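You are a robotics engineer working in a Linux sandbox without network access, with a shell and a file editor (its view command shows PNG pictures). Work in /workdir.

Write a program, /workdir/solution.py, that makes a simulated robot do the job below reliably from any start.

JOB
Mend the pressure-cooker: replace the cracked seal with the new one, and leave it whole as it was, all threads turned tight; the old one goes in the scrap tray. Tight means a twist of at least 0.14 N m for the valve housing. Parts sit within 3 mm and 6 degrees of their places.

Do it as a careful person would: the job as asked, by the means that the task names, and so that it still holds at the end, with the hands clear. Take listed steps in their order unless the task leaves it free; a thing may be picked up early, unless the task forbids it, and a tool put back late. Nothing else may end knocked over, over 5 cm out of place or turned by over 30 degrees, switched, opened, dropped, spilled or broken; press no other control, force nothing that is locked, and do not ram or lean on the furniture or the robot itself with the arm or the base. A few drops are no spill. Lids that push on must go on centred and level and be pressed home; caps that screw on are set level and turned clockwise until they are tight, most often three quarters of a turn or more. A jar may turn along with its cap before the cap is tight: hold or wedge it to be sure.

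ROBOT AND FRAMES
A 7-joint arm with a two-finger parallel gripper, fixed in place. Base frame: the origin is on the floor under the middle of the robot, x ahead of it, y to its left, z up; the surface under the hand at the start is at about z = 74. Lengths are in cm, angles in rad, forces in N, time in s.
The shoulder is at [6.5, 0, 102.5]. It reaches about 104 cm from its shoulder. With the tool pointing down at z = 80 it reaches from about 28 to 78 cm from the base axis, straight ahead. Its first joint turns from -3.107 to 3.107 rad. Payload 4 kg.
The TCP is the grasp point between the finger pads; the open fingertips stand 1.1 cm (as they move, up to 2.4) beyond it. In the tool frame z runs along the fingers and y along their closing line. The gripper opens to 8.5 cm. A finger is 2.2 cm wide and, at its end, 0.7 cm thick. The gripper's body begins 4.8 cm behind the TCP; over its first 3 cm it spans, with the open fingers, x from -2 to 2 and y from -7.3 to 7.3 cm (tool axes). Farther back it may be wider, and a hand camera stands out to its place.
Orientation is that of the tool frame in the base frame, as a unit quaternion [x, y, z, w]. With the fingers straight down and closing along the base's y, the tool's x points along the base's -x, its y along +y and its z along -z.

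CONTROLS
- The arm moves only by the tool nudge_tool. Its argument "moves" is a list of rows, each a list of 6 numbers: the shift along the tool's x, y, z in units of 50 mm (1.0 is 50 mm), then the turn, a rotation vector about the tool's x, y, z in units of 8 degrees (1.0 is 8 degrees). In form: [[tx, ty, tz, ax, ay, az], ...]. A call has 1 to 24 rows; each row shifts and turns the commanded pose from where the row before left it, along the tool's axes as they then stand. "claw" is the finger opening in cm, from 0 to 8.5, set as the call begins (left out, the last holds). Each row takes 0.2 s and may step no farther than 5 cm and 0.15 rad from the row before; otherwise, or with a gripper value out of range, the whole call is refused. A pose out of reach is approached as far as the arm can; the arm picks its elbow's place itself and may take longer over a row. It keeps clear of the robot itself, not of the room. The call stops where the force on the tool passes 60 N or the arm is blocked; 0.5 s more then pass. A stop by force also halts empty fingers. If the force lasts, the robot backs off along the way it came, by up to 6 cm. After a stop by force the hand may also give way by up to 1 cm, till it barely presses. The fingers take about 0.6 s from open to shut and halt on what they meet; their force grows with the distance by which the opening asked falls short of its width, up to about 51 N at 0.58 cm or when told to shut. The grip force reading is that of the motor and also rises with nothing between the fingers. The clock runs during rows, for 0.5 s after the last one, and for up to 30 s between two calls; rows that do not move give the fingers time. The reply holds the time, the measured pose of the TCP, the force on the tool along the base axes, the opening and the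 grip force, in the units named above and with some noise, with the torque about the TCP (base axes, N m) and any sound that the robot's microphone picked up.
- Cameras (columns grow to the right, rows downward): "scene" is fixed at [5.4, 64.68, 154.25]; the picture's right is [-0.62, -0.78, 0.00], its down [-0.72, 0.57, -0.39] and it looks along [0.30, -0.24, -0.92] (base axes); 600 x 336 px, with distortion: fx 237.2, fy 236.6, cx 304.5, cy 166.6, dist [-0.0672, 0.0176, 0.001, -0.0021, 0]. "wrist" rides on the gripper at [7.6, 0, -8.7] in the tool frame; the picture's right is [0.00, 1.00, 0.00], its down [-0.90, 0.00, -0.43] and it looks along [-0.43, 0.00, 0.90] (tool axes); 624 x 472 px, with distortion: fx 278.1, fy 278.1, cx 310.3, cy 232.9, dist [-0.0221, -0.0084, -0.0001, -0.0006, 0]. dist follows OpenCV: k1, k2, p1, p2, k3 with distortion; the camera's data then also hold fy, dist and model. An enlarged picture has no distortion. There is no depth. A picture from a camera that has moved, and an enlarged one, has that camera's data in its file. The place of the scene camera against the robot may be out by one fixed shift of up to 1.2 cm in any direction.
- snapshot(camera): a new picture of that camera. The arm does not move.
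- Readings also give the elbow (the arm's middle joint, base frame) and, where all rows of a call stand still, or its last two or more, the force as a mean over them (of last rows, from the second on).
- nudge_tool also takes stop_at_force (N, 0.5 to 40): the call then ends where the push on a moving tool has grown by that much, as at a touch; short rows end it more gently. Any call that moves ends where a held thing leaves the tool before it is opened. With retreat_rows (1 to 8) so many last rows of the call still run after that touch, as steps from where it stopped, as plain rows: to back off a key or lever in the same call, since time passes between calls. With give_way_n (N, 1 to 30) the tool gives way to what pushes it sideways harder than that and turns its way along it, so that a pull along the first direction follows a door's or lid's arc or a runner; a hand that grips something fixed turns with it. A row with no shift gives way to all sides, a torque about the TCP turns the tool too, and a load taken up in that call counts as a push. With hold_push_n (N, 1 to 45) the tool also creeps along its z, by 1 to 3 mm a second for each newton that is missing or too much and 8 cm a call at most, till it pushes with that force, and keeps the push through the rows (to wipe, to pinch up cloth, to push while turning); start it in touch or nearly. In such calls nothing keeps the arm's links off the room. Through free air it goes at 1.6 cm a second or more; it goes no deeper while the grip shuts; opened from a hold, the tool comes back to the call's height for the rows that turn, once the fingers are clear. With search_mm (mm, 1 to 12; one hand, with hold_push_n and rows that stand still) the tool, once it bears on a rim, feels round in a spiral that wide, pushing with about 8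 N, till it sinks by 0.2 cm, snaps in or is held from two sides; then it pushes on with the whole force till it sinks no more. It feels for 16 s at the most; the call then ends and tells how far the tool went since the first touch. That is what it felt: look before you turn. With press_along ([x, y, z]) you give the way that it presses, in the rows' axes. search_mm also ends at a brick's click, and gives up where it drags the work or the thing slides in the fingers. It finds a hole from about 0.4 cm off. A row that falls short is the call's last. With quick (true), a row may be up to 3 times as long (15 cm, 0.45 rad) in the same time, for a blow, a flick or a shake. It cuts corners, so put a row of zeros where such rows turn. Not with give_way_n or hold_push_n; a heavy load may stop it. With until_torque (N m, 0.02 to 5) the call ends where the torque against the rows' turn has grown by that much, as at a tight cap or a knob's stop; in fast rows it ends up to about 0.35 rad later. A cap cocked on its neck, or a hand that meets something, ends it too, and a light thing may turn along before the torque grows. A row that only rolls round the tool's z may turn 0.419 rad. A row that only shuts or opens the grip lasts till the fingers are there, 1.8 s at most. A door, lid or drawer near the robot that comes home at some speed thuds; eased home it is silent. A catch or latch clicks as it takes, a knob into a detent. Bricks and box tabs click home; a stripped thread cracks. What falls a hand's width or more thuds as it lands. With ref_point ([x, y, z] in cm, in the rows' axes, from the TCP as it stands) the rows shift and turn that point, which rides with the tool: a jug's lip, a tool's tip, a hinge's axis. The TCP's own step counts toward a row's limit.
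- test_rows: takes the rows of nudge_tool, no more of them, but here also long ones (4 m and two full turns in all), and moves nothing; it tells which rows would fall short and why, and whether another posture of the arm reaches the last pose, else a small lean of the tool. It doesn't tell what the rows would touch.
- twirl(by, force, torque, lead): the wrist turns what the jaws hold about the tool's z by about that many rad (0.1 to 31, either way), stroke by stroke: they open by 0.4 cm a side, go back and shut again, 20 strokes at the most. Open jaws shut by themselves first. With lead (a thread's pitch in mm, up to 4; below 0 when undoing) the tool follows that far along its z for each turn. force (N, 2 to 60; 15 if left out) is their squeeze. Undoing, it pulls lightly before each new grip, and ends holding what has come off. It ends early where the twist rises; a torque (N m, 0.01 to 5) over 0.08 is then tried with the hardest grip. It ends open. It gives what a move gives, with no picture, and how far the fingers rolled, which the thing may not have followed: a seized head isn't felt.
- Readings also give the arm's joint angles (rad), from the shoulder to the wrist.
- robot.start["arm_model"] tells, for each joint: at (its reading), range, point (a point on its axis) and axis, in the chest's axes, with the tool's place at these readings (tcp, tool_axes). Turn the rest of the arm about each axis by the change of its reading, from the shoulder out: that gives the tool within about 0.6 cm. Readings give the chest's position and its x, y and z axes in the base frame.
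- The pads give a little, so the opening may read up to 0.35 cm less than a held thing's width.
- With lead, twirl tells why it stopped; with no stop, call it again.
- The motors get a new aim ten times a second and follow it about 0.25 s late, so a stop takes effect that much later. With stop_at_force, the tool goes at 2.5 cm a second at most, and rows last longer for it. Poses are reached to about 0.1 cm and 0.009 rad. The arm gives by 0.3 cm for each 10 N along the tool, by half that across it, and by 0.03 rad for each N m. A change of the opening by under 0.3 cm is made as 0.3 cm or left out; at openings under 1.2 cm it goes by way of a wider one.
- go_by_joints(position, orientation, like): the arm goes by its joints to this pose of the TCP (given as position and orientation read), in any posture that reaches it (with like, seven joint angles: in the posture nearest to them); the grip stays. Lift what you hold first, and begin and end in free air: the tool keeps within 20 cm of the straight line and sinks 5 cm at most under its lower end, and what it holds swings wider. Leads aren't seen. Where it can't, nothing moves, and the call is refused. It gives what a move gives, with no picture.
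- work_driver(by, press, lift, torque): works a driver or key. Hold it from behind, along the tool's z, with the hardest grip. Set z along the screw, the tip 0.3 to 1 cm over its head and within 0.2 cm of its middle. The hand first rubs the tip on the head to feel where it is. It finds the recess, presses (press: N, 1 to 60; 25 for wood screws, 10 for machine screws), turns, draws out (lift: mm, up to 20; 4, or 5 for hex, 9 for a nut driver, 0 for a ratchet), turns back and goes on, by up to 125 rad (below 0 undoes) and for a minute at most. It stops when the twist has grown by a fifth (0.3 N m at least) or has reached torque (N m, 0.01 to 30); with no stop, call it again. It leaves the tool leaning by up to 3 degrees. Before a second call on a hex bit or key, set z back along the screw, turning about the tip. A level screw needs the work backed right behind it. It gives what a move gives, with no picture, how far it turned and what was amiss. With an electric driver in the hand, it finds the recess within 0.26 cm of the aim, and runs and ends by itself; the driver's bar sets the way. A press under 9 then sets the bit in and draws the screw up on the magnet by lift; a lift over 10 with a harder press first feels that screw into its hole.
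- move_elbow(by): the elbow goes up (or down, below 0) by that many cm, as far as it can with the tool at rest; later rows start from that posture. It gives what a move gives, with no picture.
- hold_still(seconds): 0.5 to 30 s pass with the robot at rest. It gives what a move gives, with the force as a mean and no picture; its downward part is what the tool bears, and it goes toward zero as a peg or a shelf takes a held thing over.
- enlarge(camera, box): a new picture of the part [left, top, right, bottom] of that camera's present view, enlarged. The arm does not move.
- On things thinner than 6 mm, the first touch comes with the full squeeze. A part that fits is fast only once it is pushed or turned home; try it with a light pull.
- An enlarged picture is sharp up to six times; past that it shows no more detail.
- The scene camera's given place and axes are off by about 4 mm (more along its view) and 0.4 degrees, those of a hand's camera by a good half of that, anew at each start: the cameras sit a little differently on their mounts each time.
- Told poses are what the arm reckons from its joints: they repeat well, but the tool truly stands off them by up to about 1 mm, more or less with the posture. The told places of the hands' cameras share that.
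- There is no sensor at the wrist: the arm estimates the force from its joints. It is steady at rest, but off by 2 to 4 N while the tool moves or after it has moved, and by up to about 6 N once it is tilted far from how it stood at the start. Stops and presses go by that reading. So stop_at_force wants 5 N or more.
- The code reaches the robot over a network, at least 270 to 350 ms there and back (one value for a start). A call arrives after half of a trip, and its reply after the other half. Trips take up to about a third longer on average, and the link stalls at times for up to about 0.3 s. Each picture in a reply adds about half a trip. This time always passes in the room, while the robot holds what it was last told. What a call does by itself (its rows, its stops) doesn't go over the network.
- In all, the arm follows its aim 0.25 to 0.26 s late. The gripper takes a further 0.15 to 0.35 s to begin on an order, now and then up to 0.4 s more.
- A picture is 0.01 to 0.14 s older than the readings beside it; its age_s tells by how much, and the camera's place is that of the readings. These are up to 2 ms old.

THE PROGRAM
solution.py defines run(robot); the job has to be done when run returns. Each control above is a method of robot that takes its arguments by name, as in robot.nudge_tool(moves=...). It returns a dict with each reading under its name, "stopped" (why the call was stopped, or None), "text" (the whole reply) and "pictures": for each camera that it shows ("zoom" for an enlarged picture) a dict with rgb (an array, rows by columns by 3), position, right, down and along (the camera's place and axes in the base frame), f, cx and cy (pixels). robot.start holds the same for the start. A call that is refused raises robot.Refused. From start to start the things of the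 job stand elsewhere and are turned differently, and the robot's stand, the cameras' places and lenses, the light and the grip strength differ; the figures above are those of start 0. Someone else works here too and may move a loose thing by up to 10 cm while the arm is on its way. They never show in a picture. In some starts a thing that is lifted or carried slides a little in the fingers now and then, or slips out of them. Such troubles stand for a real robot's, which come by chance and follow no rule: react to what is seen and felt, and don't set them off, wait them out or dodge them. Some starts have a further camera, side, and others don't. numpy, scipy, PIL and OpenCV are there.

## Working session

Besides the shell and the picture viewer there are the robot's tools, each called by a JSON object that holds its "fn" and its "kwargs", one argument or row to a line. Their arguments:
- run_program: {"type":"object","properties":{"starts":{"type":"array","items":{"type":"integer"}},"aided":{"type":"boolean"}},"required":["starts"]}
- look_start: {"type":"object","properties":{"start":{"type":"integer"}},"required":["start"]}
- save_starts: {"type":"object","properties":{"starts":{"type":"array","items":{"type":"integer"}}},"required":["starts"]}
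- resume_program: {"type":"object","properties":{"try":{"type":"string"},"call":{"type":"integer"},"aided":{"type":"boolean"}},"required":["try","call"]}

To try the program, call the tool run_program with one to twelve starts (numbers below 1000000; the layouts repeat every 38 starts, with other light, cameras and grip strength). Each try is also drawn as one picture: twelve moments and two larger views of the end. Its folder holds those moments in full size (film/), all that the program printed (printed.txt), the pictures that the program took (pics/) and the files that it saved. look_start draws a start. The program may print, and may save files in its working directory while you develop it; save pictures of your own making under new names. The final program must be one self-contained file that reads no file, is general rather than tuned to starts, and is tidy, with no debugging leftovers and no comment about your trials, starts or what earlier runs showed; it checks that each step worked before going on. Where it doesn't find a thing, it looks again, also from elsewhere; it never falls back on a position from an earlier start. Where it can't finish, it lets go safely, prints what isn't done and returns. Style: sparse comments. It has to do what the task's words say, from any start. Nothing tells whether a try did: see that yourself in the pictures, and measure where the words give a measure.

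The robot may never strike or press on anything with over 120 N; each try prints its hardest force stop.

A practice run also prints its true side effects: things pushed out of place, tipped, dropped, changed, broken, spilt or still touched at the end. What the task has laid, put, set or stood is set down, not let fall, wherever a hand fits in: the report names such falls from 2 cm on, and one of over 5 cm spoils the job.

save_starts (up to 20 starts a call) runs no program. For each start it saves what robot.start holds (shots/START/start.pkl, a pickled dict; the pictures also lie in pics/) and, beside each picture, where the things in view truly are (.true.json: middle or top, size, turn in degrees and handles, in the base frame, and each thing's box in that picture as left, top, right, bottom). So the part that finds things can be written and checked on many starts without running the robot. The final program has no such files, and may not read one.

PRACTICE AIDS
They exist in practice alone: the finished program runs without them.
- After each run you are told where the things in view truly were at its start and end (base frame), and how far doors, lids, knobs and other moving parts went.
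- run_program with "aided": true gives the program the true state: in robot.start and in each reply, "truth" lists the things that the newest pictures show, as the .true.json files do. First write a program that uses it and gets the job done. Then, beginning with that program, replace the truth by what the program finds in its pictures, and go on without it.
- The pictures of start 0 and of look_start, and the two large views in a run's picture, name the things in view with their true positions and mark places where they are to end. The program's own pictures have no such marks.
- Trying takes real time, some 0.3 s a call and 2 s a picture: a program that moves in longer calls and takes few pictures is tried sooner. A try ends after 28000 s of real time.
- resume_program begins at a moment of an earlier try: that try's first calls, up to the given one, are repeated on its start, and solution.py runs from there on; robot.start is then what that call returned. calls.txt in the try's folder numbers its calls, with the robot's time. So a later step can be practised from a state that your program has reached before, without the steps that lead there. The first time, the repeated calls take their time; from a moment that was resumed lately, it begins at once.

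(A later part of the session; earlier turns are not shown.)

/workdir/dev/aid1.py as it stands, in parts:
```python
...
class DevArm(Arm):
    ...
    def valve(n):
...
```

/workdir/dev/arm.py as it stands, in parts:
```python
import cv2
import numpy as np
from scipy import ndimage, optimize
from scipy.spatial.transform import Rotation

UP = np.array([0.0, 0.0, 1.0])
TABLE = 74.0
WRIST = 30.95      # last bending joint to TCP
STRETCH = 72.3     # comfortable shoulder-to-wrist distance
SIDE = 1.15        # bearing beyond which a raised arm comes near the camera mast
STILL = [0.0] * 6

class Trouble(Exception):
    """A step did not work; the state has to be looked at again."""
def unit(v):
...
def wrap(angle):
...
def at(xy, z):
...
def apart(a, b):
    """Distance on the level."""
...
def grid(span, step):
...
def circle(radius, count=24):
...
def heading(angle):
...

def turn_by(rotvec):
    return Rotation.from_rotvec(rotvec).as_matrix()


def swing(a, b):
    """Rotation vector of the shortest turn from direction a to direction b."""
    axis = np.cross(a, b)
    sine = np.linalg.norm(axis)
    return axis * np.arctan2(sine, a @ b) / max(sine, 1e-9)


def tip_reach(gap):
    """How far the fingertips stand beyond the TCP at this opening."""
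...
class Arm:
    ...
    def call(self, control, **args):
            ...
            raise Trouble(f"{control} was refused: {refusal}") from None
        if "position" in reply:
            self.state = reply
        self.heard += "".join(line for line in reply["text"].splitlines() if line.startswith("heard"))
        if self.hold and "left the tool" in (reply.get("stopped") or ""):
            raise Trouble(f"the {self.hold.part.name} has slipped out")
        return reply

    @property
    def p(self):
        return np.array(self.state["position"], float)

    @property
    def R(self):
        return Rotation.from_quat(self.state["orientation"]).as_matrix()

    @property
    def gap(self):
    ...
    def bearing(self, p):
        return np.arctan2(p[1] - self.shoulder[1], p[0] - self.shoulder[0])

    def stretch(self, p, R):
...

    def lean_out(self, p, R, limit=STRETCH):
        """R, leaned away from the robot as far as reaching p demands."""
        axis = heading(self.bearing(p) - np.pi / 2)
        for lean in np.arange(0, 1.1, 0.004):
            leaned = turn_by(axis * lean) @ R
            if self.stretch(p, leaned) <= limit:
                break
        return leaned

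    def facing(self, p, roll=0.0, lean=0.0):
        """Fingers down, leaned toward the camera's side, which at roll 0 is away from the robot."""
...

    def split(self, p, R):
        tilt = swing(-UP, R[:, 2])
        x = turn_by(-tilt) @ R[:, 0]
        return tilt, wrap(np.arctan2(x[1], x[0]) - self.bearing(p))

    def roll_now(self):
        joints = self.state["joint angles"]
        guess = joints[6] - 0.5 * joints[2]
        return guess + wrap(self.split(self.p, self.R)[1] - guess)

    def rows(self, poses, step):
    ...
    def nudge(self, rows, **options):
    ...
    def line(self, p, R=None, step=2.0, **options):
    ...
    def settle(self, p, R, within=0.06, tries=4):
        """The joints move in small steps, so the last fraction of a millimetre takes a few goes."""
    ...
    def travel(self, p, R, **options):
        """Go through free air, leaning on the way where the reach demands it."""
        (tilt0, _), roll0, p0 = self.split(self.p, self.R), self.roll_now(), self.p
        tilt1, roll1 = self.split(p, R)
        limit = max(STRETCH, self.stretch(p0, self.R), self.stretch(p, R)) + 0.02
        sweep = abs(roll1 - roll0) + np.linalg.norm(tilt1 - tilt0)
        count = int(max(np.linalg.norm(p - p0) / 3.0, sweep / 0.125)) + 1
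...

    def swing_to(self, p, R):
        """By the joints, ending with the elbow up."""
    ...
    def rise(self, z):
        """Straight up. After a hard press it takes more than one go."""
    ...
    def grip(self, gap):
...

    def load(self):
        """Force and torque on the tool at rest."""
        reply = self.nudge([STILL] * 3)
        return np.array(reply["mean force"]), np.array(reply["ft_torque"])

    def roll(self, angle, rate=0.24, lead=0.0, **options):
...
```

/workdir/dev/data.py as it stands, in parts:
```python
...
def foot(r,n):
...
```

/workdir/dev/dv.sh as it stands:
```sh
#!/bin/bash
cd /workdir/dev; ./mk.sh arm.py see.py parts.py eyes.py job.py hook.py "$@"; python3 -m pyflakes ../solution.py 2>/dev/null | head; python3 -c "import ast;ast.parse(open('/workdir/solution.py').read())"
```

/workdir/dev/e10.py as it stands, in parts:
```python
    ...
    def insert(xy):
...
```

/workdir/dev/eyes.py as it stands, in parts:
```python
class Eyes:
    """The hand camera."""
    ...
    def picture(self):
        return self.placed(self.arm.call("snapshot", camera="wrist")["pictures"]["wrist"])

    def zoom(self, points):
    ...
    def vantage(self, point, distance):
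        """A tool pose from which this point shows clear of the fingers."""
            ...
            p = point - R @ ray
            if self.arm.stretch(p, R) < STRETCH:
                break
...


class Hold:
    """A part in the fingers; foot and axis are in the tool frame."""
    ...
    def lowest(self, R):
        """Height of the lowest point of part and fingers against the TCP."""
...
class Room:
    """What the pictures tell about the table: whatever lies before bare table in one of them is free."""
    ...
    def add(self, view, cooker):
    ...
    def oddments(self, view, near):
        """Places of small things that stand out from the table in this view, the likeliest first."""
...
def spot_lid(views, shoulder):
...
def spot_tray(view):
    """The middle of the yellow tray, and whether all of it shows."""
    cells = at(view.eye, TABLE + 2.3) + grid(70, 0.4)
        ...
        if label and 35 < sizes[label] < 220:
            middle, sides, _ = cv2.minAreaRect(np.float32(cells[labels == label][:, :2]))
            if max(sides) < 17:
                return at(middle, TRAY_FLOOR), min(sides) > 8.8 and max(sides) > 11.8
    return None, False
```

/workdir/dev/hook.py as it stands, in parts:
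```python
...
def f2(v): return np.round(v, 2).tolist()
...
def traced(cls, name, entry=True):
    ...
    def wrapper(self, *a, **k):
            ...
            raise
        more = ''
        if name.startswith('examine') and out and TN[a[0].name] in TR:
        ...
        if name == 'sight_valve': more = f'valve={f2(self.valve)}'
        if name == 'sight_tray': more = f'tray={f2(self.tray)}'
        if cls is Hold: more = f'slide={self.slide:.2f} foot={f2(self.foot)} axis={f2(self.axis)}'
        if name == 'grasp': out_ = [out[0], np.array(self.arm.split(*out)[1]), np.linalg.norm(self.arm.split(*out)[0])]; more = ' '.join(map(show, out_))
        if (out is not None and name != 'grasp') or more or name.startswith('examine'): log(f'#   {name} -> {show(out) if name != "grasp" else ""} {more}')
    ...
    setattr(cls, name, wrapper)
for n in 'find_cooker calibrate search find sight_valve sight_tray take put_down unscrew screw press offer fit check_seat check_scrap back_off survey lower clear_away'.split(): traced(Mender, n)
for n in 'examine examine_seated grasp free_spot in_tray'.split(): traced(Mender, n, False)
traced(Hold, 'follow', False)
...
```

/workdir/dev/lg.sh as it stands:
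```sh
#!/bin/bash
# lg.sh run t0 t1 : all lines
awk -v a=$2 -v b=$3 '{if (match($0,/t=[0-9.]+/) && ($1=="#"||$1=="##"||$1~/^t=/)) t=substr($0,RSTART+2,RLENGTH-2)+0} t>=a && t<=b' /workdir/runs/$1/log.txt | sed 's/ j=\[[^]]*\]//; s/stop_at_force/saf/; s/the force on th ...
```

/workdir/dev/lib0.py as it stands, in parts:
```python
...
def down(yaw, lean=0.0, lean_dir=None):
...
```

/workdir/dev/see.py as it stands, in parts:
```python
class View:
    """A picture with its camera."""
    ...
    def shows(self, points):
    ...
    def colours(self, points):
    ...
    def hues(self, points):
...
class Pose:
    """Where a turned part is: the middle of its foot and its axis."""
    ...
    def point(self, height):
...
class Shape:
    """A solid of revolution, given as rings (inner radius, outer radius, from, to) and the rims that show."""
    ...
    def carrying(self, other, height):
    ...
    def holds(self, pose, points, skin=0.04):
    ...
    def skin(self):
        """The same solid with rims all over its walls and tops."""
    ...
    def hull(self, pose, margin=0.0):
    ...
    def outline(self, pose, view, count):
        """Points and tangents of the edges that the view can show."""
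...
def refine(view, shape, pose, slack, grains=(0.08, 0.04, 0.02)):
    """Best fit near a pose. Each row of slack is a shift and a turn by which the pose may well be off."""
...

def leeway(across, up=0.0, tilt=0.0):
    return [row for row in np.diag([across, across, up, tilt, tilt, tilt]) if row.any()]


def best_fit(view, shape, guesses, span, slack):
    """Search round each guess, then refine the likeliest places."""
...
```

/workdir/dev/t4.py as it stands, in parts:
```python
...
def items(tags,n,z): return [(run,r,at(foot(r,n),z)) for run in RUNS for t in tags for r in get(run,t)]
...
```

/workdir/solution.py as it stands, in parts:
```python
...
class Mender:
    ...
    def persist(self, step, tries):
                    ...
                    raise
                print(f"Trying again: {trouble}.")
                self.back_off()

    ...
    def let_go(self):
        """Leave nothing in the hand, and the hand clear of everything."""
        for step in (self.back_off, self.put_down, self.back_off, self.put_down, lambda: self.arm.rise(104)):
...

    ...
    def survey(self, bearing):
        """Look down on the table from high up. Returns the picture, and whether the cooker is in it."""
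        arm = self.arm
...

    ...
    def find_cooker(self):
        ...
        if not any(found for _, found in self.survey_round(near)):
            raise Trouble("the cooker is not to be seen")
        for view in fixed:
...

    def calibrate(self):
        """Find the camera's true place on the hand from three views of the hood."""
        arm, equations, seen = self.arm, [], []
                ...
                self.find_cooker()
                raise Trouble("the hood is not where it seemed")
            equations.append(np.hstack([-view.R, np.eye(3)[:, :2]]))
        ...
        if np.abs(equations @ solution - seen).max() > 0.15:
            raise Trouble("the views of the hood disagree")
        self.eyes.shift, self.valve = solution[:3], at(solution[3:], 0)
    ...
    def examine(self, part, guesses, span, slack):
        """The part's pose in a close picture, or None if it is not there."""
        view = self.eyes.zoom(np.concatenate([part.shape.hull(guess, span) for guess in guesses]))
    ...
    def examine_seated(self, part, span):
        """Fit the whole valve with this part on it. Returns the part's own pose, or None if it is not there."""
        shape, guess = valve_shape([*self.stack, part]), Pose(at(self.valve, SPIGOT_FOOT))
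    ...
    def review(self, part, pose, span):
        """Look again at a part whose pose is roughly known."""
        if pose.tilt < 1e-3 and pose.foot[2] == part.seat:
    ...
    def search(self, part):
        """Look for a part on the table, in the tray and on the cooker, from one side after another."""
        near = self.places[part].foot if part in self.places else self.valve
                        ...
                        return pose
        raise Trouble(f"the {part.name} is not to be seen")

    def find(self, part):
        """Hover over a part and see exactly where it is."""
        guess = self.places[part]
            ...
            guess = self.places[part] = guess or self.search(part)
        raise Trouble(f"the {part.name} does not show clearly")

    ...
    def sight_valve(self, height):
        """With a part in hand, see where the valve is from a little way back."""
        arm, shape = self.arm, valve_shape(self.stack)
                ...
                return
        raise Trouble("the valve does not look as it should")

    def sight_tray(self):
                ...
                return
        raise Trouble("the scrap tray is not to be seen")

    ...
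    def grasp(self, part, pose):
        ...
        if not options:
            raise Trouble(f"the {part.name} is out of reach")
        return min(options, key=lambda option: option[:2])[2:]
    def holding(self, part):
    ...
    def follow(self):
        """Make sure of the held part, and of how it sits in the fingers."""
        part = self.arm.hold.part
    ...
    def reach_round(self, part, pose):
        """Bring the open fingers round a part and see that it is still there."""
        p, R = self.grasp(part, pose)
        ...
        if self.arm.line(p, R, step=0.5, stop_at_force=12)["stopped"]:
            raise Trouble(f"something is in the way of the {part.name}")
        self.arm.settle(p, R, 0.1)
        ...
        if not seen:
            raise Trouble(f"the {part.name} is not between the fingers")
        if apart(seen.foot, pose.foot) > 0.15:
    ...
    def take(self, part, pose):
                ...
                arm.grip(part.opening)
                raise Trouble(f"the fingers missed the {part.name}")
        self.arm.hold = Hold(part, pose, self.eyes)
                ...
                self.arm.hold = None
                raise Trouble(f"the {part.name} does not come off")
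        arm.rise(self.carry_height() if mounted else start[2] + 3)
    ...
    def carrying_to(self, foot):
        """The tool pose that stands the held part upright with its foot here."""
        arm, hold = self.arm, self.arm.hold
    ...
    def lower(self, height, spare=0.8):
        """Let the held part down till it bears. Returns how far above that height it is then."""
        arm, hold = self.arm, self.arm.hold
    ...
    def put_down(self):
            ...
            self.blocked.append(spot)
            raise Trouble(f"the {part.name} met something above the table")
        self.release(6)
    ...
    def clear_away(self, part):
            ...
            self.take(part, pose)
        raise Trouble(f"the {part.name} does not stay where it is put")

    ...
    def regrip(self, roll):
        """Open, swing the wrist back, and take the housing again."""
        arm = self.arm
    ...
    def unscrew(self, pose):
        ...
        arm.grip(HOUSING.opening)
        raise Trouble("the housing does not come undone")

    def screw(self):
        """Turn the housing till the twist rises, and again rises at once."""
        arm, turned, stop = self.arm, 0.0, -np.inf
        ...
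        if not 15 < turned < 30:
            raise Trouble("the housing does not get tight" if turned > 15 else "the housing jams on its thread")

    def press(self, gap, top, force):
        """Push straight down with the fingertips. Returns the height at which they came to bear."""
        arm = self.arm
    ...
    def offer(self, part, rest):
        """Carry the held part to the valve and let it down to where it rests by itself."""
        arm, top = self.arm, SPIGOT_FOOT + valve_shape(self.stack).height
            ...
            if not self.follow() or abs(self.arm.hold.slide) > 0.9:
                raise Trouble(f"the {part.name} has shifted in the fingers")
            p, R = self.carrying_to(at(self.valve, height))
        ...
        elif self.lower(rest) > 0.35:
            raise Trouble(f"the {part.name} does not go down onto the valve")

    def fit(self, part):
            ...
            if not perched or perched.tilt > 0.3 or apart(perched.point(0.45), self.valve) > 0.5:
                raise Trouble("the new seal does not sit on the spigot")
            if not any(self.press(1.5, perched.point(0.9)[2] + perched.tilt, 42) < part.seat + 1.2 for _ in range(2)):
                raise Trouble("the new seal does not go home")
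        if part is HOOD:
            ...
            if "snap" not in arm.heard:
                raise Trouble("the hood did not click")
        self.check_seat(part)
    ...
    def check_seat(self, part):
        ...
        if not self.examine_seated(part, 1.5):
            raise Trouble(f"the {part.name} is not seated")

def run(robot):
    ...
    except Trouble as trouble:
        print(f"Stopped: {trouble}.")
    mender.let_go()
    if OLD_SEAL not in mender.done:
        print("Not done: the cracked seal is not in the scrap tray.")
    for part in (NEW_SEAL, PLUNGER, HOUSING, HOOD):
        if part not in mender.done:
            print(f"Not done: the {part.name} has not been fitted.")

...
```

```bash
cd /workdir/dev && ./lg.sh 024_start5 208 233 170 | head -30; python3 pv.py 4 400 024_start5:19,20,21,22 024_start36:14,15,16,17 024_start8:26,27,28,29; ./lg.sh 024_start8 222 240 150 | head -24
```

```text
  t=208.9 nudge7 {'claw': 6.0} p=[53.69,35.3,97.47] F=[0.4,-0.5,3.1] Tz=0.04 gap=6.0 g=0.0  
  t=210.8 nudge5 {'claw': 6.0} p=[53.57,35.29,83.09] F=[0.7,-0.9,1.1] Tz=-0.02 gap=6.0 g=0.1  
  t=211.8 nudge1  p=[53.55,35.29,83.11] F=[0.8,-0.6,0.5] Tz=0.01 gap=6.0 g=0.0  
   fit pic21 n=1 span=1.5 Pose([53.29,35.41,74.0] tilt 0 s=0.40) d=[-0.32,0.14,0.0] cpu=0.2
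#   examine -> None 
   fit pic22 n=14 span=2.0 Pose([53.26,35.34,77.93] tilt 178 s=0.73) d=[-0.35,0.07,3.93] cpu=0.5
  t=214.5 nudge1 {'claw': 6.0} p=[53.41,35.37,82.12] F=[1.2,-0.8,1.3] Tz=0.1 gap=6.0 g=0.0  
  t=215.6 nudge1  p=[53.41,35.36,82.15] F=[1.1,-0.7,1.3] Tz=0.11 gap=6.0 g=0.1  
   fit pic23 n=1 span=1.5 Pose([53.27,35.37,77.95] tilt 178 s=0.70) d=[0.01,0.03,0.02] cpu=0.2
# t=215.6 take housing Pose([53.27,35.37,77.95] tilt 178 s=0.70)
#   grasp ->  [53.36,35.39,76.18] 0.0 0.00
  t=219.4 nudge12 {'saf': 12} p=[53.33,35.32,76.15] F=[1.3,-0.9,0.7] Tz=0.15 gap=6.0 g=0.2  
   fit pic24 n=1 span=0.6 Pose([53.36,35.46,78.1] tilt 179 s=0.76) d=[0.09,0.09,0.15] cpu=0.1
  t=221.5 nudge3  p=[53.33,35.32,76.15] F=[1.3,-0.9,0.8] Tz=0.15 gap=6.0 g=0.0  
  t=223.4 nudge1 {'claw': 0.0} p=[53.4,35.33,76.27] F=[2.1,-0.9,2.7] Tz=0.16 gap=3.92 g=46.6  
  t=225.1 nudge2  p=[53.29,35.4,79.1] F=[2.4,-0.4,0.2] Tz=0.09 gap=3.92 g=46.4  
#   follow -> True slide=0.00 foot=[0.04,-0.0,-1.83] axis=[0.02,0.0,1.0]
# t=225.1 put_down
#   free_spot -> [40.98,38.23,74.0] 
  t=228.4 nudge10  p=[53.38,35.36,97.29] F=[1.7,0.0,-0.7] Tz=0.03 gap=3.92 g=46.8  
  t=230.1 nudge8  p=[47.11,36.08,97.17] F=[-0.6,-0.6,1.4] Tz=0.16 gap=3.92 g=46.3  ['out of reach,approached as far as the arm can: row 4 (row 4: joint 6 at its end (1 is
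## t=230.1 TROUBLE in put_down: the arm did not arrive: out of reach
# t=230.1 back_off
  t=231.2 nudge1  p=[47.2,36.01,97.94] F=[0.4,-1.5,0.7] Tz=-0.16 gap=3.92 g=45.7  
# t=231.2 clear_away housing
# t=231.2 put_down
#   free_spot -> [40.98,38.23,74.0] 
  t=232.3 nudge5  p=[47.19,36.02,97.91] F=[0.6,-1.5,0.7] Tz=-0.16 gap=3.92 g=45.8  ['out of reach,approached as far as the arm can: row 1 (row 1: joint 6 at its end (1 is
## t=232.3 TROUBLE in put_down: the arm did not arrive: out of reach
# t=232.3 back_off
  t=224.8 nudge13  p=[60.1,30.22,99.31] F=[-0.1,0.0,-0.8] Tz=0.14 gap=0.69 g=37.4  
  t=227.0 nudge7  p=[60.23,30.61,81.38] F=[-0.4,0.1,-0.4] Tz=0.02 gap=0.39 g=1.7  
## t=227.0 TROUBLE in put_down: the plunger has slipped out
# t=227.0 back_off
  t=228.0 nudge9  p=[60.18,30.59,82.62] F=[1.5,-0.2,-0.8] Tz=0.09 gap=0.0 g=30.1 stopped in row 1: the held thing left the tool; the commanded pose is
  t=230.4 nudge8  p=[60.2,30.51,97.5] F=[1.4,0.0,0.4] Tz=0.09 gap=0.0 g=30.8  
# t=230.4 clear_away plunger
# t=230.4 find plunger
#   grasp ->  [60.23,30.61,78.0] -0.0 0.00
  t=232.2 nudge5 {'claw': 3.0} p=[60.3,30.71,83.93] F=[1.3,0.1,0.4] Tz=0.17 gap=3.0 g=0.0  
  t=233.3 nudge1  p=[60.28,30.69,83.93] F=[0.7,0.2,-0.2] Tz=0.14 gap=3.0 g=0.1  
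   fit pic24 n=1 span=1.5 Pose([60.17,30.48,74.0] tilt 0 s=0.85) d=[-0.06,-0.13,0.0] cpu=0.2
# t=233.3 clear_away cracked seal
# t=233.3 find cracked seal
  t=236.3 nudge7  p=[60.28,30.6,96.6] F=[0.1,-0.8,-1.3] Tz=0.03 gap=3.0 g=0.1  
  t=237.4 nudge1  p=[60.24,30.61,97.37] F=[-0.4,-0.1,-0.2] Tz=0.09 gap=3.0 g=0.0  
```

View /workdir/dev/m.png

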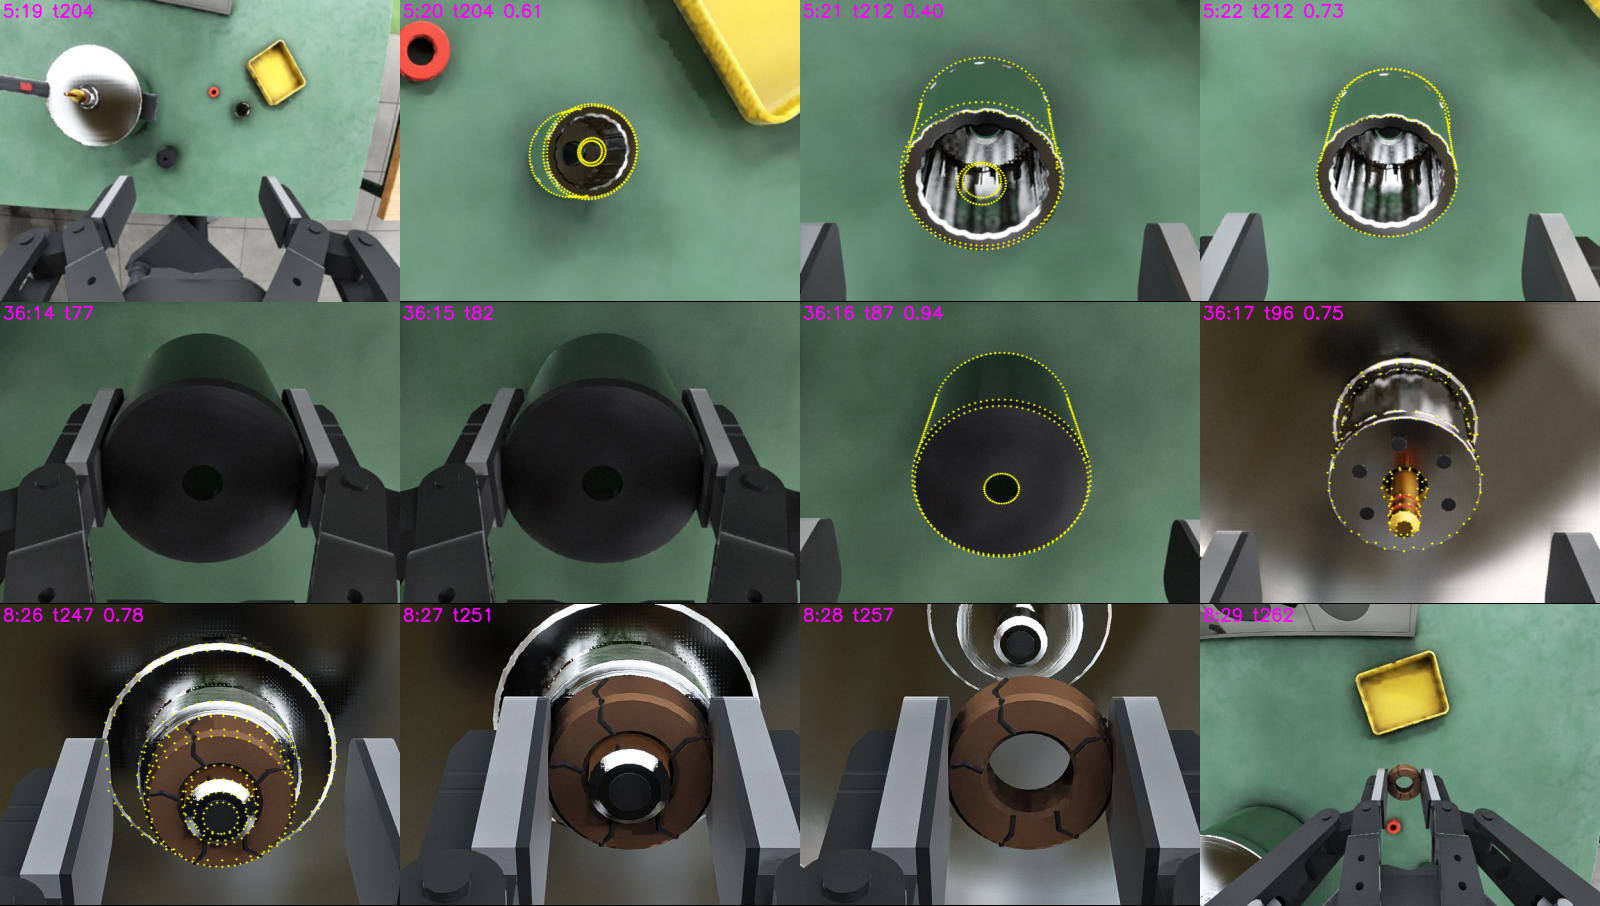

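```bash
cd /workdir/dev && grep -E "t=(181.1|183.1|184.3) " ../runs/024_start36/log.txt | cut -c1-420; python3 - <<'EOF'
import json,glob,pickle,numpy as np
st=pickle.load(open('/workdir/shots/0/start.pkl','rb'))
m=st['arm_model']; print(json.dumps(m)[:1100])
names={}
for s in range(38):
    T={}
    for f in glob.glob(f'/workdir/shots/{s}/pics/*.true.json'):
        d=json.load(open(f)); d=d if isinstance(d,list) else d.get('things',d)
        for t in d: T[t['name']]=t
    for n,t in T.items():
        c=t.get('centre') or t.get('top')
        names.setdefault(n,[]).append((round(float(np.hypot(c[0]-6,c[1]))),t['size']))
for n,v in names.items(): print(n,len(v),v[0][1],sorted(x[0] for x in v) if n in('leaflet','steam hood') or len(v)<20 else '')
EOF
```

```text
  t=181.1 nudge7 {'stop_at_force': 7} p=[54.91, 38.69, 91.76] F=[-1.7, -0.1, -0.9] Tz=-0.14 gap=4.0 g=0.1 j=[0.46, 0.92, -0.55, 0.94, 0.43, 1.38, 2.08]  
  t=183.1 nudge3  p=[54.73, 38.64, 95.18] F=[-0.6, -1.1, -6.7] Tz=-0.21 gap=3.89 g=40.7 j=[0.48, 0.92, -0.55, 0.81, 0.42, 1.53, 2.1]  
  t=184.3 nudge2  p=[55.06, 38.64, 100.23] F=[-0.5, 0.1, -1.1] Tz=-0.13 gap=3.89 g=41.3 j=[0.49, 0.88, -0.55, 0.72, 0.42, 1.62, 2.13]  
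# t=184.3 put_down
{"at": [1.59994, 0.15638, -0.00908, 1.60134, 0.00192, 1.38527, 1.53135], "range": [[-3.05433, 3.05433], [-2.19911, 2.19911], [-3.05433, 3.05433], [0.03491, 2.53073], [-3.05433, 3.05433], [-2.04204, 2.04204], [-3.05433, 3.05433]], "point": [[6.0, 0.0, -12.84], [6.54, 0.02, 0.0], [7.08, 3.31, 20.78], [6.35, 6.56, 41.56], [4.92, 27.0, 37.69], [4.5, 37.4, 35.72], [4.5, 37.38, 18.97]], "axis": [[0.0, 0.0, 1.0], [-0.9996, -0.0292, 0.0], [0.0045, -0.1557, -0.9878], [-0.9993, -0.0382, 0.0014], [0.0378, -0.9818, 0.1859], [-0.9993, -0.0386, -0.0005], [-0.0006, 0.0014, 1.0]], "slides": [false, false, false, false, false, false, false], "tcp": [4.5, 37.36, 4.77], "tool_axes": [[-1.0, 0.0009, -0.0006], [0.0009, 1.0, -0.0014], [0.0006, -0.0014, -1.0]]}
pressure cooker 38 [37.0, 21.4, 15.5] 
new seal 38 [2.6, 2.5, 0.9] 
valve plunger 27 [2.2, 2.2, 4.1] 
steam hood 38 [5.4, 5.2, 5.3] [52, 53, 57, 58, 58, 58, 59, 59, 60, 60, 60, 60, 61, 61, 62, 62, 63, 63, 63, 63, 64, 64, 65, 65, 65, 65, 65, 66, 66, 66, 66, 66, 66, 67, 67, 68, 68, 69]
cooker scrap 38 [12.4, 9.4] 
scrap tray 4 [13.0, 10.0, 2.6] [56, 66, 68, 68]
leaflet 1 [42.0, 19.3, 26.5] [35]
```

```bash
cd /workdir/dev && cat > x1.py <<'EOF'


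def run(robot):
    arm = Arm(robot)
    def say(t): print(t, f2(arm.p), 'j', f2(arm.state['joint angles']), 'F', arm.state['wrist_force'], arm.state['clock'], (arm.state['stopped'] or '')[:60])
    spot = at(arm.shoulder + 53 * heading(0.55), 92)
    arm.rise(104)
    p = at(arm.shoulder + 38 * heading(0.9), 107); arm.swing_to(p, arm.facing(p))
    arm.swing_to(spot, arm.facing(spot)); arm.grip(4.0)
    for roll, lean in ((0, 1.05), (0, -0.55), (0.15, 1.05), (0, 0), (0.5, 1.05), (0, 0), (1.57, 1.05), (0, 0), (2.6, -0.55), (0, 0)):
        try:
            R = arm.facing(spot, roll, lean)
            arm.travel(at(spot, 86), R); say(f'r{roll} l{lean}')
            if lean:
                arm.line(at(spot, 74.2 + 2.2 * np.cos(lean) + 1.1 * abs(np.sin(lean))), R, step=0.5, stop_at_force=10); say('   down')
                arm.line(at(spot, 86), R)
        except Trouble as e:
            say(f'r{roll} l{lean} {e}'); arm.swing_to(spot, arm.facing(spot))
EOF
./dv.sh x1.py
```

```text
(no output)
```

{"fn": "run_program", "kwargs": {
  "starts": [5],
  "aided": true
}}

```text
start 5: the program ran to its end; ended at 97 s after 27 calls; force stops 0; side effects: none; picture: runs/025_start5/film.png
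truly, at the start (base frame, cm): pressure cooker middle [27.1, 64.5, 81.7], turned 128.0 degrees; new seal middle [51.2, 43.8, 74.4], turned 66.0 degrees; valve plunger middle [30.2, 60.6, 91.1], turned 128.0 degrees; steam hood middle [30.2, 60.6, 89.2], turned 128.0 degrees; cooker scrap top [66.0, 36.3, 74.4], turned 82.0 degrees
truly, at the end (base frame, cm): pressure cooker middle [27.1, 64.5, 81.7], turned 128.0 degrees; new seal middle [51.2, 43.8, 74.4], turned 66.0 degrees; steam hood middle [30.2, 60.6, 89.2], turned 128.0 degrees; cooker scrap top [66.0, 36.3, 74.4], turned 82.0 degrees; scrap tray middle [66.0, 36.3, 75.3], turned 82.0 degrees
r0 l1.05 [51.18, 27.68, 86.05] j [0.51, 0.76, -0.04, 2.47, -0.01, -1.13, 0.04] F [6.1, -0.3, -2.1] 15.2 
   down [51.35, 27.81, 76.23] j [0.52, 1.12, -0.04, 2.4, -0.0, -1.43, 0.04] F [4.8, 0.1, -1.8] 20.0 
r0 l-0.55 [51.2, 27.75, 86.05] j [0.56, 1.16, 0.06, 0.64, -0.05, 1.9, 0.03] F [0.4, -0.1, 1.4] 26.0 
   down [51.2, 27.71, 76.63] j [0.56, 1.27, 0.06, 0.69, -0.05, 1.74, 0.03] F [-0.9, -0.6, 1.6] 30.6 
r0.15 l1.05 [51.18, 27.69, 85.97] j [0.04, 0.85, -0.49, 2.44, 0.09, -1.06, 0.43] F [5.3, 0.5, -1.1] 36.5 
   down [51.15, 27.73, 76.34] j [0.08, 1.18, -0.39, 2.38, 0.19, -1.3, 0.49] F [5.3, 0.7, -0.7] 41.3 
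r0 l0 [51.2, 27.72, 86.01] j [0.66, 0.7, 0.19, 1.48, -0.15, 0.97, 0.12] F [0.0, -1.5, -0.3] 46.1 
r0.5 l1.05 [51.25, 27.72, 86.1] j [-0.58, 1.18, -1.09, 2.25, 0.02, -0.44, 1.24] F [4.1, 0.2, -1.2] 49.6 
   down [51.15, 27.54, 76.15] j [-0.55, 1.46, -0.96, 2.21, 0.18, -0.57, 1.35] F [3.6, 1.3, -0.8] 54.4 
r0 l0 [51.2, 27.78, 86.07] j [0.69, 0.7, 0.23, 1.48, -0.18, 0.98, 0.14] F [0.4, -0.9, 1.4] 59.6 
r1.57 l1.05 [51.15, 27.82, 86.03] j [-0.21, 1.16, -0.62, 1.26, -0.42, 1.28, 2.14] F [1.8, 0.2, 0.0] 64.9 
   down [51.23, 27.66, 76.14] j [-0.19, 1.34, -0.57, 1.21, -0.39, 1.21, 2.25] F [1.8, -0.1, 0.5] 69.7 
r0 l0 [51.16, 27.75, 85.99] j [0.68, 0.7, 0.23, 1.48, -0.18, 0.97, 0.14] F [1.7, -0.3, 0.3] 76.6 
r2.6 l-0.55 [51.17, 27.84, 85.94] j [0.86, 0.56, 0.14, 1.98, 0.98, 0.34, 1.51] F [2.1, 0.0, -1.3] 83.5 
   down [51.38, 27.72, 76.72] j [1.2, 0.86, 0.65, 2.03, 1.12, -0.09, 1.18] F [2.2, -1.1, -0.9] 88.1 
r0 l0 [51.14, 27.65, 85.99] j [0.67, 0.7, 0.21, 1.48, -0.16, 0.98, 0.14] F [1.3, 0.2, 1.4] 96.9
```

```bash
cd /workdir/dev && mkdir -p v2 && cp arm.py see.py parts.py eyes.py job.py hook.py v2/ && python3 - <<'EOF'
def sub(f, pairs):
    s=open(f).read()
    for a,b in pairs:
        assert s.count(a)==1,(f,a,s.count(a))
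        s=s.replace(a,b)
    open(f,'w').write(s)
sub('arm.py',[
('''import cv2
import numpy as np
from scipy import ndimage, optimize
''','''"""Replaces the seal in a pressure-cooker's valve. Lengths are in cm."""
from collections import namedtuple

import cv2
import numpy as np
from scipy import ndimage
'''),
('''WRIST = 30.95      # last bending joint to TCP
STRETCH = 72.3     # comfortable shoulder-to-wrist distance
SIDE = 1.15        # bearing beyond which a raised arm comes near the camera mast
''','''UPPER_ARM, FOREARM, WRIST = 42.1, 31.4, 30.95
STRETCH = 72.3           # comfortable shoulder-to-wrist distance
SIDE = 1.15              # bearing beyond which a raised arm comes near the camera mast
LEANS = (-0.55, 1.05)    # how far the hand can lean close above the table
'''),
('''def turn_by(rotvec):''','''def direction(v):
    return np.arctan2(v[..., 1], v[..., 0])


def turn_by(rotvec):'''),
('''def swing(a, b):''','''def turned(R0, R1):
    return np.arccos(np.clip((np.trace(R0.T @ R1) - 1) / 2, -1, 1))


def swing(a, b):'''),
('''        return np.arctan2(p[1] - self.shoulder[1], p[0] - self.shoulder[0])
''','''        return direction(p - self.shoulder)
'''),
('''    def lean_out(self, p, R, limit=STRETCH):''','''    def reaches(self, p, R, limit=STRETCH):
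        """Whether the wrist is near enough and, with the elbow up, not bent too far."""
        wrist = p - WRIST * R[:, 2] - self.shoulder
        span = np.linalg.norm(wrist)
        if span > limit:
            return False
        dip = np.arccos(np.clip((FOREARM ** 2 + span ** 2 - UPPER_ARM ** 2) / (2 * FOREARM * span), -1, 1))
        slope = np.arcsin(wrist[2] / span) - dip
        return (np.cos(slope) * heading(direction(wrist)) + np.sin(slope) * UP) @ R[:, 2] > np.cos(1.93)

    def lean_out(self, p, R, limit=STRETCH):'''),
('''            if self.stretch(p, leaned) <= limit:''','''            if self.reaches(p, leaned, limit):'''),
('''        x = turn_by(-tilt) @ R[:, 0]
        return tilt, wrap(np.arctan2(x[1], x[0]) - self.bearing(p))

    def roll_now(self):
        joints = self.state["joint angles"]
        guess = joints[6] - 0.5 * joints[2]
        return guess + wrap(self.split(self.p, self.R)[1] - guess)
''','''        return tilt, wrap(direction(turn_by(-tilt) @ R[:, 0]) - self.bearing(p))

    def roll_now(self):
        return self.split(self.p, self.R)[1]
'''),
('''    def split(self, p, R):
''','''    def split(self, p, R):
        """An orientation as its tilt from straight down and its roll."""
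'''),
('''        (tilt0, _), roll0, p0 = self.split(self.p, self.R), self.roll_now(), self.p
        tilt1, roll1 = self.split(p, R)
''','''        p0 = self.p
        (tilt0, roll0), (tilt1, roll1) = self.split(p0, self.R), self.split(p, R)
'''),
('''    def load(self):
        """Force and torque on the tool at rest."""
        reply = self.nudge([STILL] * 3)
        return np.array(reply["mean force"]), np.array(reply["ft_torque"])
''','''    def holding(self):
        """Whether something is between the fingers. The grip can slacken for a moment."""
        for _ in range(2):
            if self.gap > 0.3 and self.state["grasp_force"] < 2.5:
                self.nudge([STILL] * 2)
        return self.gap > 0.3 and self.state["grasp_force"] >= 2.5

    def burden(self):
        return -self.nudge([STILL] * 3)["mean force"][2]
'''),
])
sub('see.py',[
('''def leeway(across, up=0.0, tilt=0.0):
    return [row for row in np.diag([across, across, up, tilt, tilt, tilt]) if row.any()]
''','''def leeway(across, up=0.0, tilt=0.0, yaw=0.0):
    return [row for row in np.diag([across, across, up, tilt, tilt, yaw]) if row.any()]
'''),
('''    @property
    def tilt(self):''','''    def flipped(self, height):
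        return Pose(self.point(height), -self.axis)

    @property
    def tilt(self):'''),
])
sub('eyes.py',[
('''            if self.arm.stretch(p, R) < STRETCH:''','''            if self.arm.reaches(p, R):'''),
('''    """The middle of the yellow tray, and whether all of it shows."""''','''    """The yellow tray, and whether all of it shows."""'''),
('''            middle, sides, _ = cv2.minAreaRect(np.float32(cells[labels == label][:, :2]))
            if max(sides) < 17:
                return at(middle, TRAY_FLOOR), min(sides) > 8.8 and max(sides) > 11.8
''','''            box = cv2.minAreaRect(np.float32(cells[labels == label][:, :2]))
            middle, sides, _ = box
            if max(sides) < 17:
                return Tray(at(middle, TRAY_FLOOR), cv2.boxPoints(box)), min(sides) > 8.8 and max(sides) > 11.8
'''),
])
EOF
cat > parts.py <<'EOF'


Grip = namedtuple("Grip", "p R width opening ready crowded")    # ready: fit for going straight onto the valve
Tray = namedtuple("Tray", "middle corners")


class Part:
    """A loose part of the valve: its shape, its place on the valve and how it is gripped."""

    def __init__(self, name, shape, seat, waist, width, bite, floor, opening, claw=0.0, sag=0.0):
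        self.name, self.shape = name, shape
        self.seat = seat                        # height of its foot when fitted
        self.waist, self.width = waist, width   # where it is gripped when it stands
        self.bite, self.floor = bite, floor     # fingertips beyond the waist, and at least above the foot
        self.opening, self.claw = opening, claw
        self.sag = sag                          # slope of its axis when it lies

    def middle(self, pose):
        return pose.point(self.shape.height / 2)

    def rests(self, floor, ways):
        """The poses in which it can rest above this point: standing, upside down, or lying along one of the ways."""
        shape, poses = self.shape, [Pose(floor)]
        if self in (HOUSING, HOOD):
            poses.append(poses[0].flipped(shape.height))
        for way in ways:
            axis = way * np.cos(self.sag) - UP * np.sin(self.sag)
            poses.append(Pose(floor + (shape.radius + self.sag) * UP - way * shape.height / 2, axis))
        return poses

    def stance(self, axis):
        """Held with this axis in the tool frame: the lean for setting it down, and the quarter turns still lacking."""
        upright = np.arctan2(axis[0], -axis[2])
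        if self.shape is RING:
            upright = wrap(2 * upright - 0.5) / 2 + 0.25
        for quarters in (0, 1, -1, 2):
            lean = wrap(upright + quarters * np.pi / 2)
            if LEANS[0] - 0.3 < lean < LEANS[1] + 0.3:
                return lean, abs(quarters)

    def pinch(self, pose, R, support, corner):
        """The TCP and the width for a grip whose fingertip corners stay off the support."""
        x, z = np.meshgrid(np.linspace(-0.7, 0.7, 29), np.arange(0.1, 2.0, 0.02))

        def spare(height, up):
            return height + x * up[0] + z * up[2] - corner * abs(up[0])

        if pose.tilt < 0.6:
            waist, width, floor = self.waist, self.width, self.floor
            cost = np.abs(z - self.bite)
        else:
            _, radius, low, high = self.shape.rings[0]
            waist, width, floor = (low + high) / 2, 2 * radius, 0.15
            lean, lacking = self.stance(pose.axis @ R)
            lean = np.clip(lean, *LEANS)
            later = spare((radius if lacking == 1 else waist) - floor, [np.sin(lean), 0.0, -np.cos(lean)])
            cost = np.abs(z - 1.2) - 2 * np.minimum(later, 0)
        centre = pose.point(waist)
        cost += 0.6 * x ** 2 - 20 * np.minimum(spare(centre[2] - support - floor, R[2]), 0)
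        return centre + R @ [x.flat[cost.argmin()], 0.0, z.flat[cost.argmin()] - tip_reach(width)], width


RING = Shape([(0.62, 1.29, 0.05, 0.8), (0.66, 1.2, 0.8, 0.9)],
             [(1.32, 0.1), (1.315, 0.82), (1.24, 0.93), (0.66, 0.82), (0.645, 0.12)])
OLD_SEAL = Part("cracked seal", RING, seat=88.1, waist=0.49, width=2.55, bite=1.0, floor=0.08, opening=4.2)
NEW_SEAL = Part("new seal", RING, seat=88.1, waist=0.49, width=2.3, bite=1.0, floor=0.06, opening=4.2, claw=2.2)
PLUNGER = Part("plunger", Shape(
    [(0, 1.09, 0, 1.28), (0, 0.34, 1.28, 3.95), (0, 0.2, 3.95, 4.1)],
    [(1.11, 0), (1.14, 0.87), (1.11, 1.29), (0.36, 1.4), (0.385, 3.17), (0.385, 3.64), (0.36, 3.96), (0.195, 4.12)]),
    seat=89.0, waist=2.85, width=0.68, bite=1.26, floor=1.5, opening=3.0, sag=0.24)
HOUSING = Part("housing", Shape(
    [(0, 1.98, 0, 3.55), (0.45, 1.93, 3.55, 3.85), (0.6, 1.9, 3.85, 4.0)],
    [(1.65, 0), (2.02, 0), (2.06, 3.7), (1.96, 4.02), (0.6, 4.02), (0.48, 3.88)]),
    seat=87.1, waist=2.45, width=3.93, bite=1.58, floor=0.5, opening=6.0)
HOOD = Part("hood", Shape(
    [(0, 2.68, 0, 5.1), (0.5, 2.56, 5.1, 5.3)],
    [(2.25, 0), (2.69, 0.09), (2.69, 5.08), (2.585, 5.3), (0.515, 5.42)]),
    seat=86.53, waist=3.45, width=5.3, bite=1.85, floor=1.0, opening=8.0)
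FITTING_ORDER = (NEW_SEAL, PLUNGER, HOUSING, HOOD)

SPIGOT_FOOT, SPIGOT_TOP = 87.0, 89.5
SPIGOT = Shape([(0, 2.2, 0, 0.08), (0, 1.45, 0.08, 1.0), (0, 0.5, 1.0, 2.3), (0, 0.42, 2.3, 2.5)],
               [(2.32, 0.03), (2.21, 0.11), (1.515, 1.03), (1.25, 1.1), (0.61, 2.37), (0.445, 2.53), (0.29, 2.58)])
LID = Shape([(0, 10.6, -0.3, 0)], [(10.7, 0)])
LID_PROFILE = ([0, 3, 10.7], [87.0, 86.9, 85.7])
TRAY_FLOOR, LID_RIM = 74.4, 85.5
THREAD_START, PITCH, STROKE = 87.7, 0.2, 4.6

CLEAR = 95.0      # carried things stay above the valve
TALLEST = 102.0   # and here above everything
GOOD = 0.5        # least score of a true fit
HAND = np.array([*((x, y, z) for x in (-2.8, 2.8) for y in (-8, -4.5, 4.5, 8) for z in (-4.5, -8)),
                 *((x, y, z) for x in (6, 10) for y in (-4.5, 0, 4.5) for z in (-7, -10.5)),
                 *(rim - back * UP for rim in circle(5.5, 8) for back in (13, 19, 25))], float)


def valve_shape(parts):
    shape = SPIGOT
    for part in parts:
        shape = shape.carrying(part.shape, part.seat - SPIGOT_FOOT)
    return shape
EOF
cat > job.py <<'EOF'


class Mender:
    def __init__(self, robot):
        self.arm = Arm(robot)
        self.eyes, self.room = Eyes(self.arm), Room()
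        self.valve = self.tray = None
        self.stack = [OLD_SEAL, PLUNGER, HOUSING, HOOD]    # what is seated on the valve
        self.places = {}                                   # where the parts were last
        self.bad_spots, self.bad_grips = [], []
        self.scrapped = self.shaken = False

    def work(self):
        self.persist(3, self.find_cooker)
        self.persist(4, self.calibrate)
        self.places[NEW_SEAL] = self.persist(2, self.search, NEW_SEAL)
        while self.stack:
            part = self.stack.pop()
            self.places[part] = Pose(at(self.valve, part.seat))
            self.persist(8, self.clear_away, part)
        self.scrapped = True
        for _ in range(8):
            if len(self.stack) < len(FITTING_ORDER):
                self.persist(9, self.fit_next)
        self.persist(4, self.check_scrap)

    def persist(self, tries, step, *args):
        for left in range(tries, 0, -1):
            try:
                if left < tries:
                    self.back_off()
                return step(*args)
            except Trouble as trouble:
                if left == 1:
                    raise
                print(f"Trying again: {trouble}.")

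    def back_off(self):
        arm, self.shaken = self.arm, True
        if arm.hold:
            hold, arm.hold = arm.hold, None
            self.places[hold.part] = Pose(self.ground(arm.p))
            if arm.holding():
                arm.hold = hold
        elif arm.holding():
            arm.grip(min(arm.gap + 1.5, 8.5))
        arm.rise(self.carry_height())

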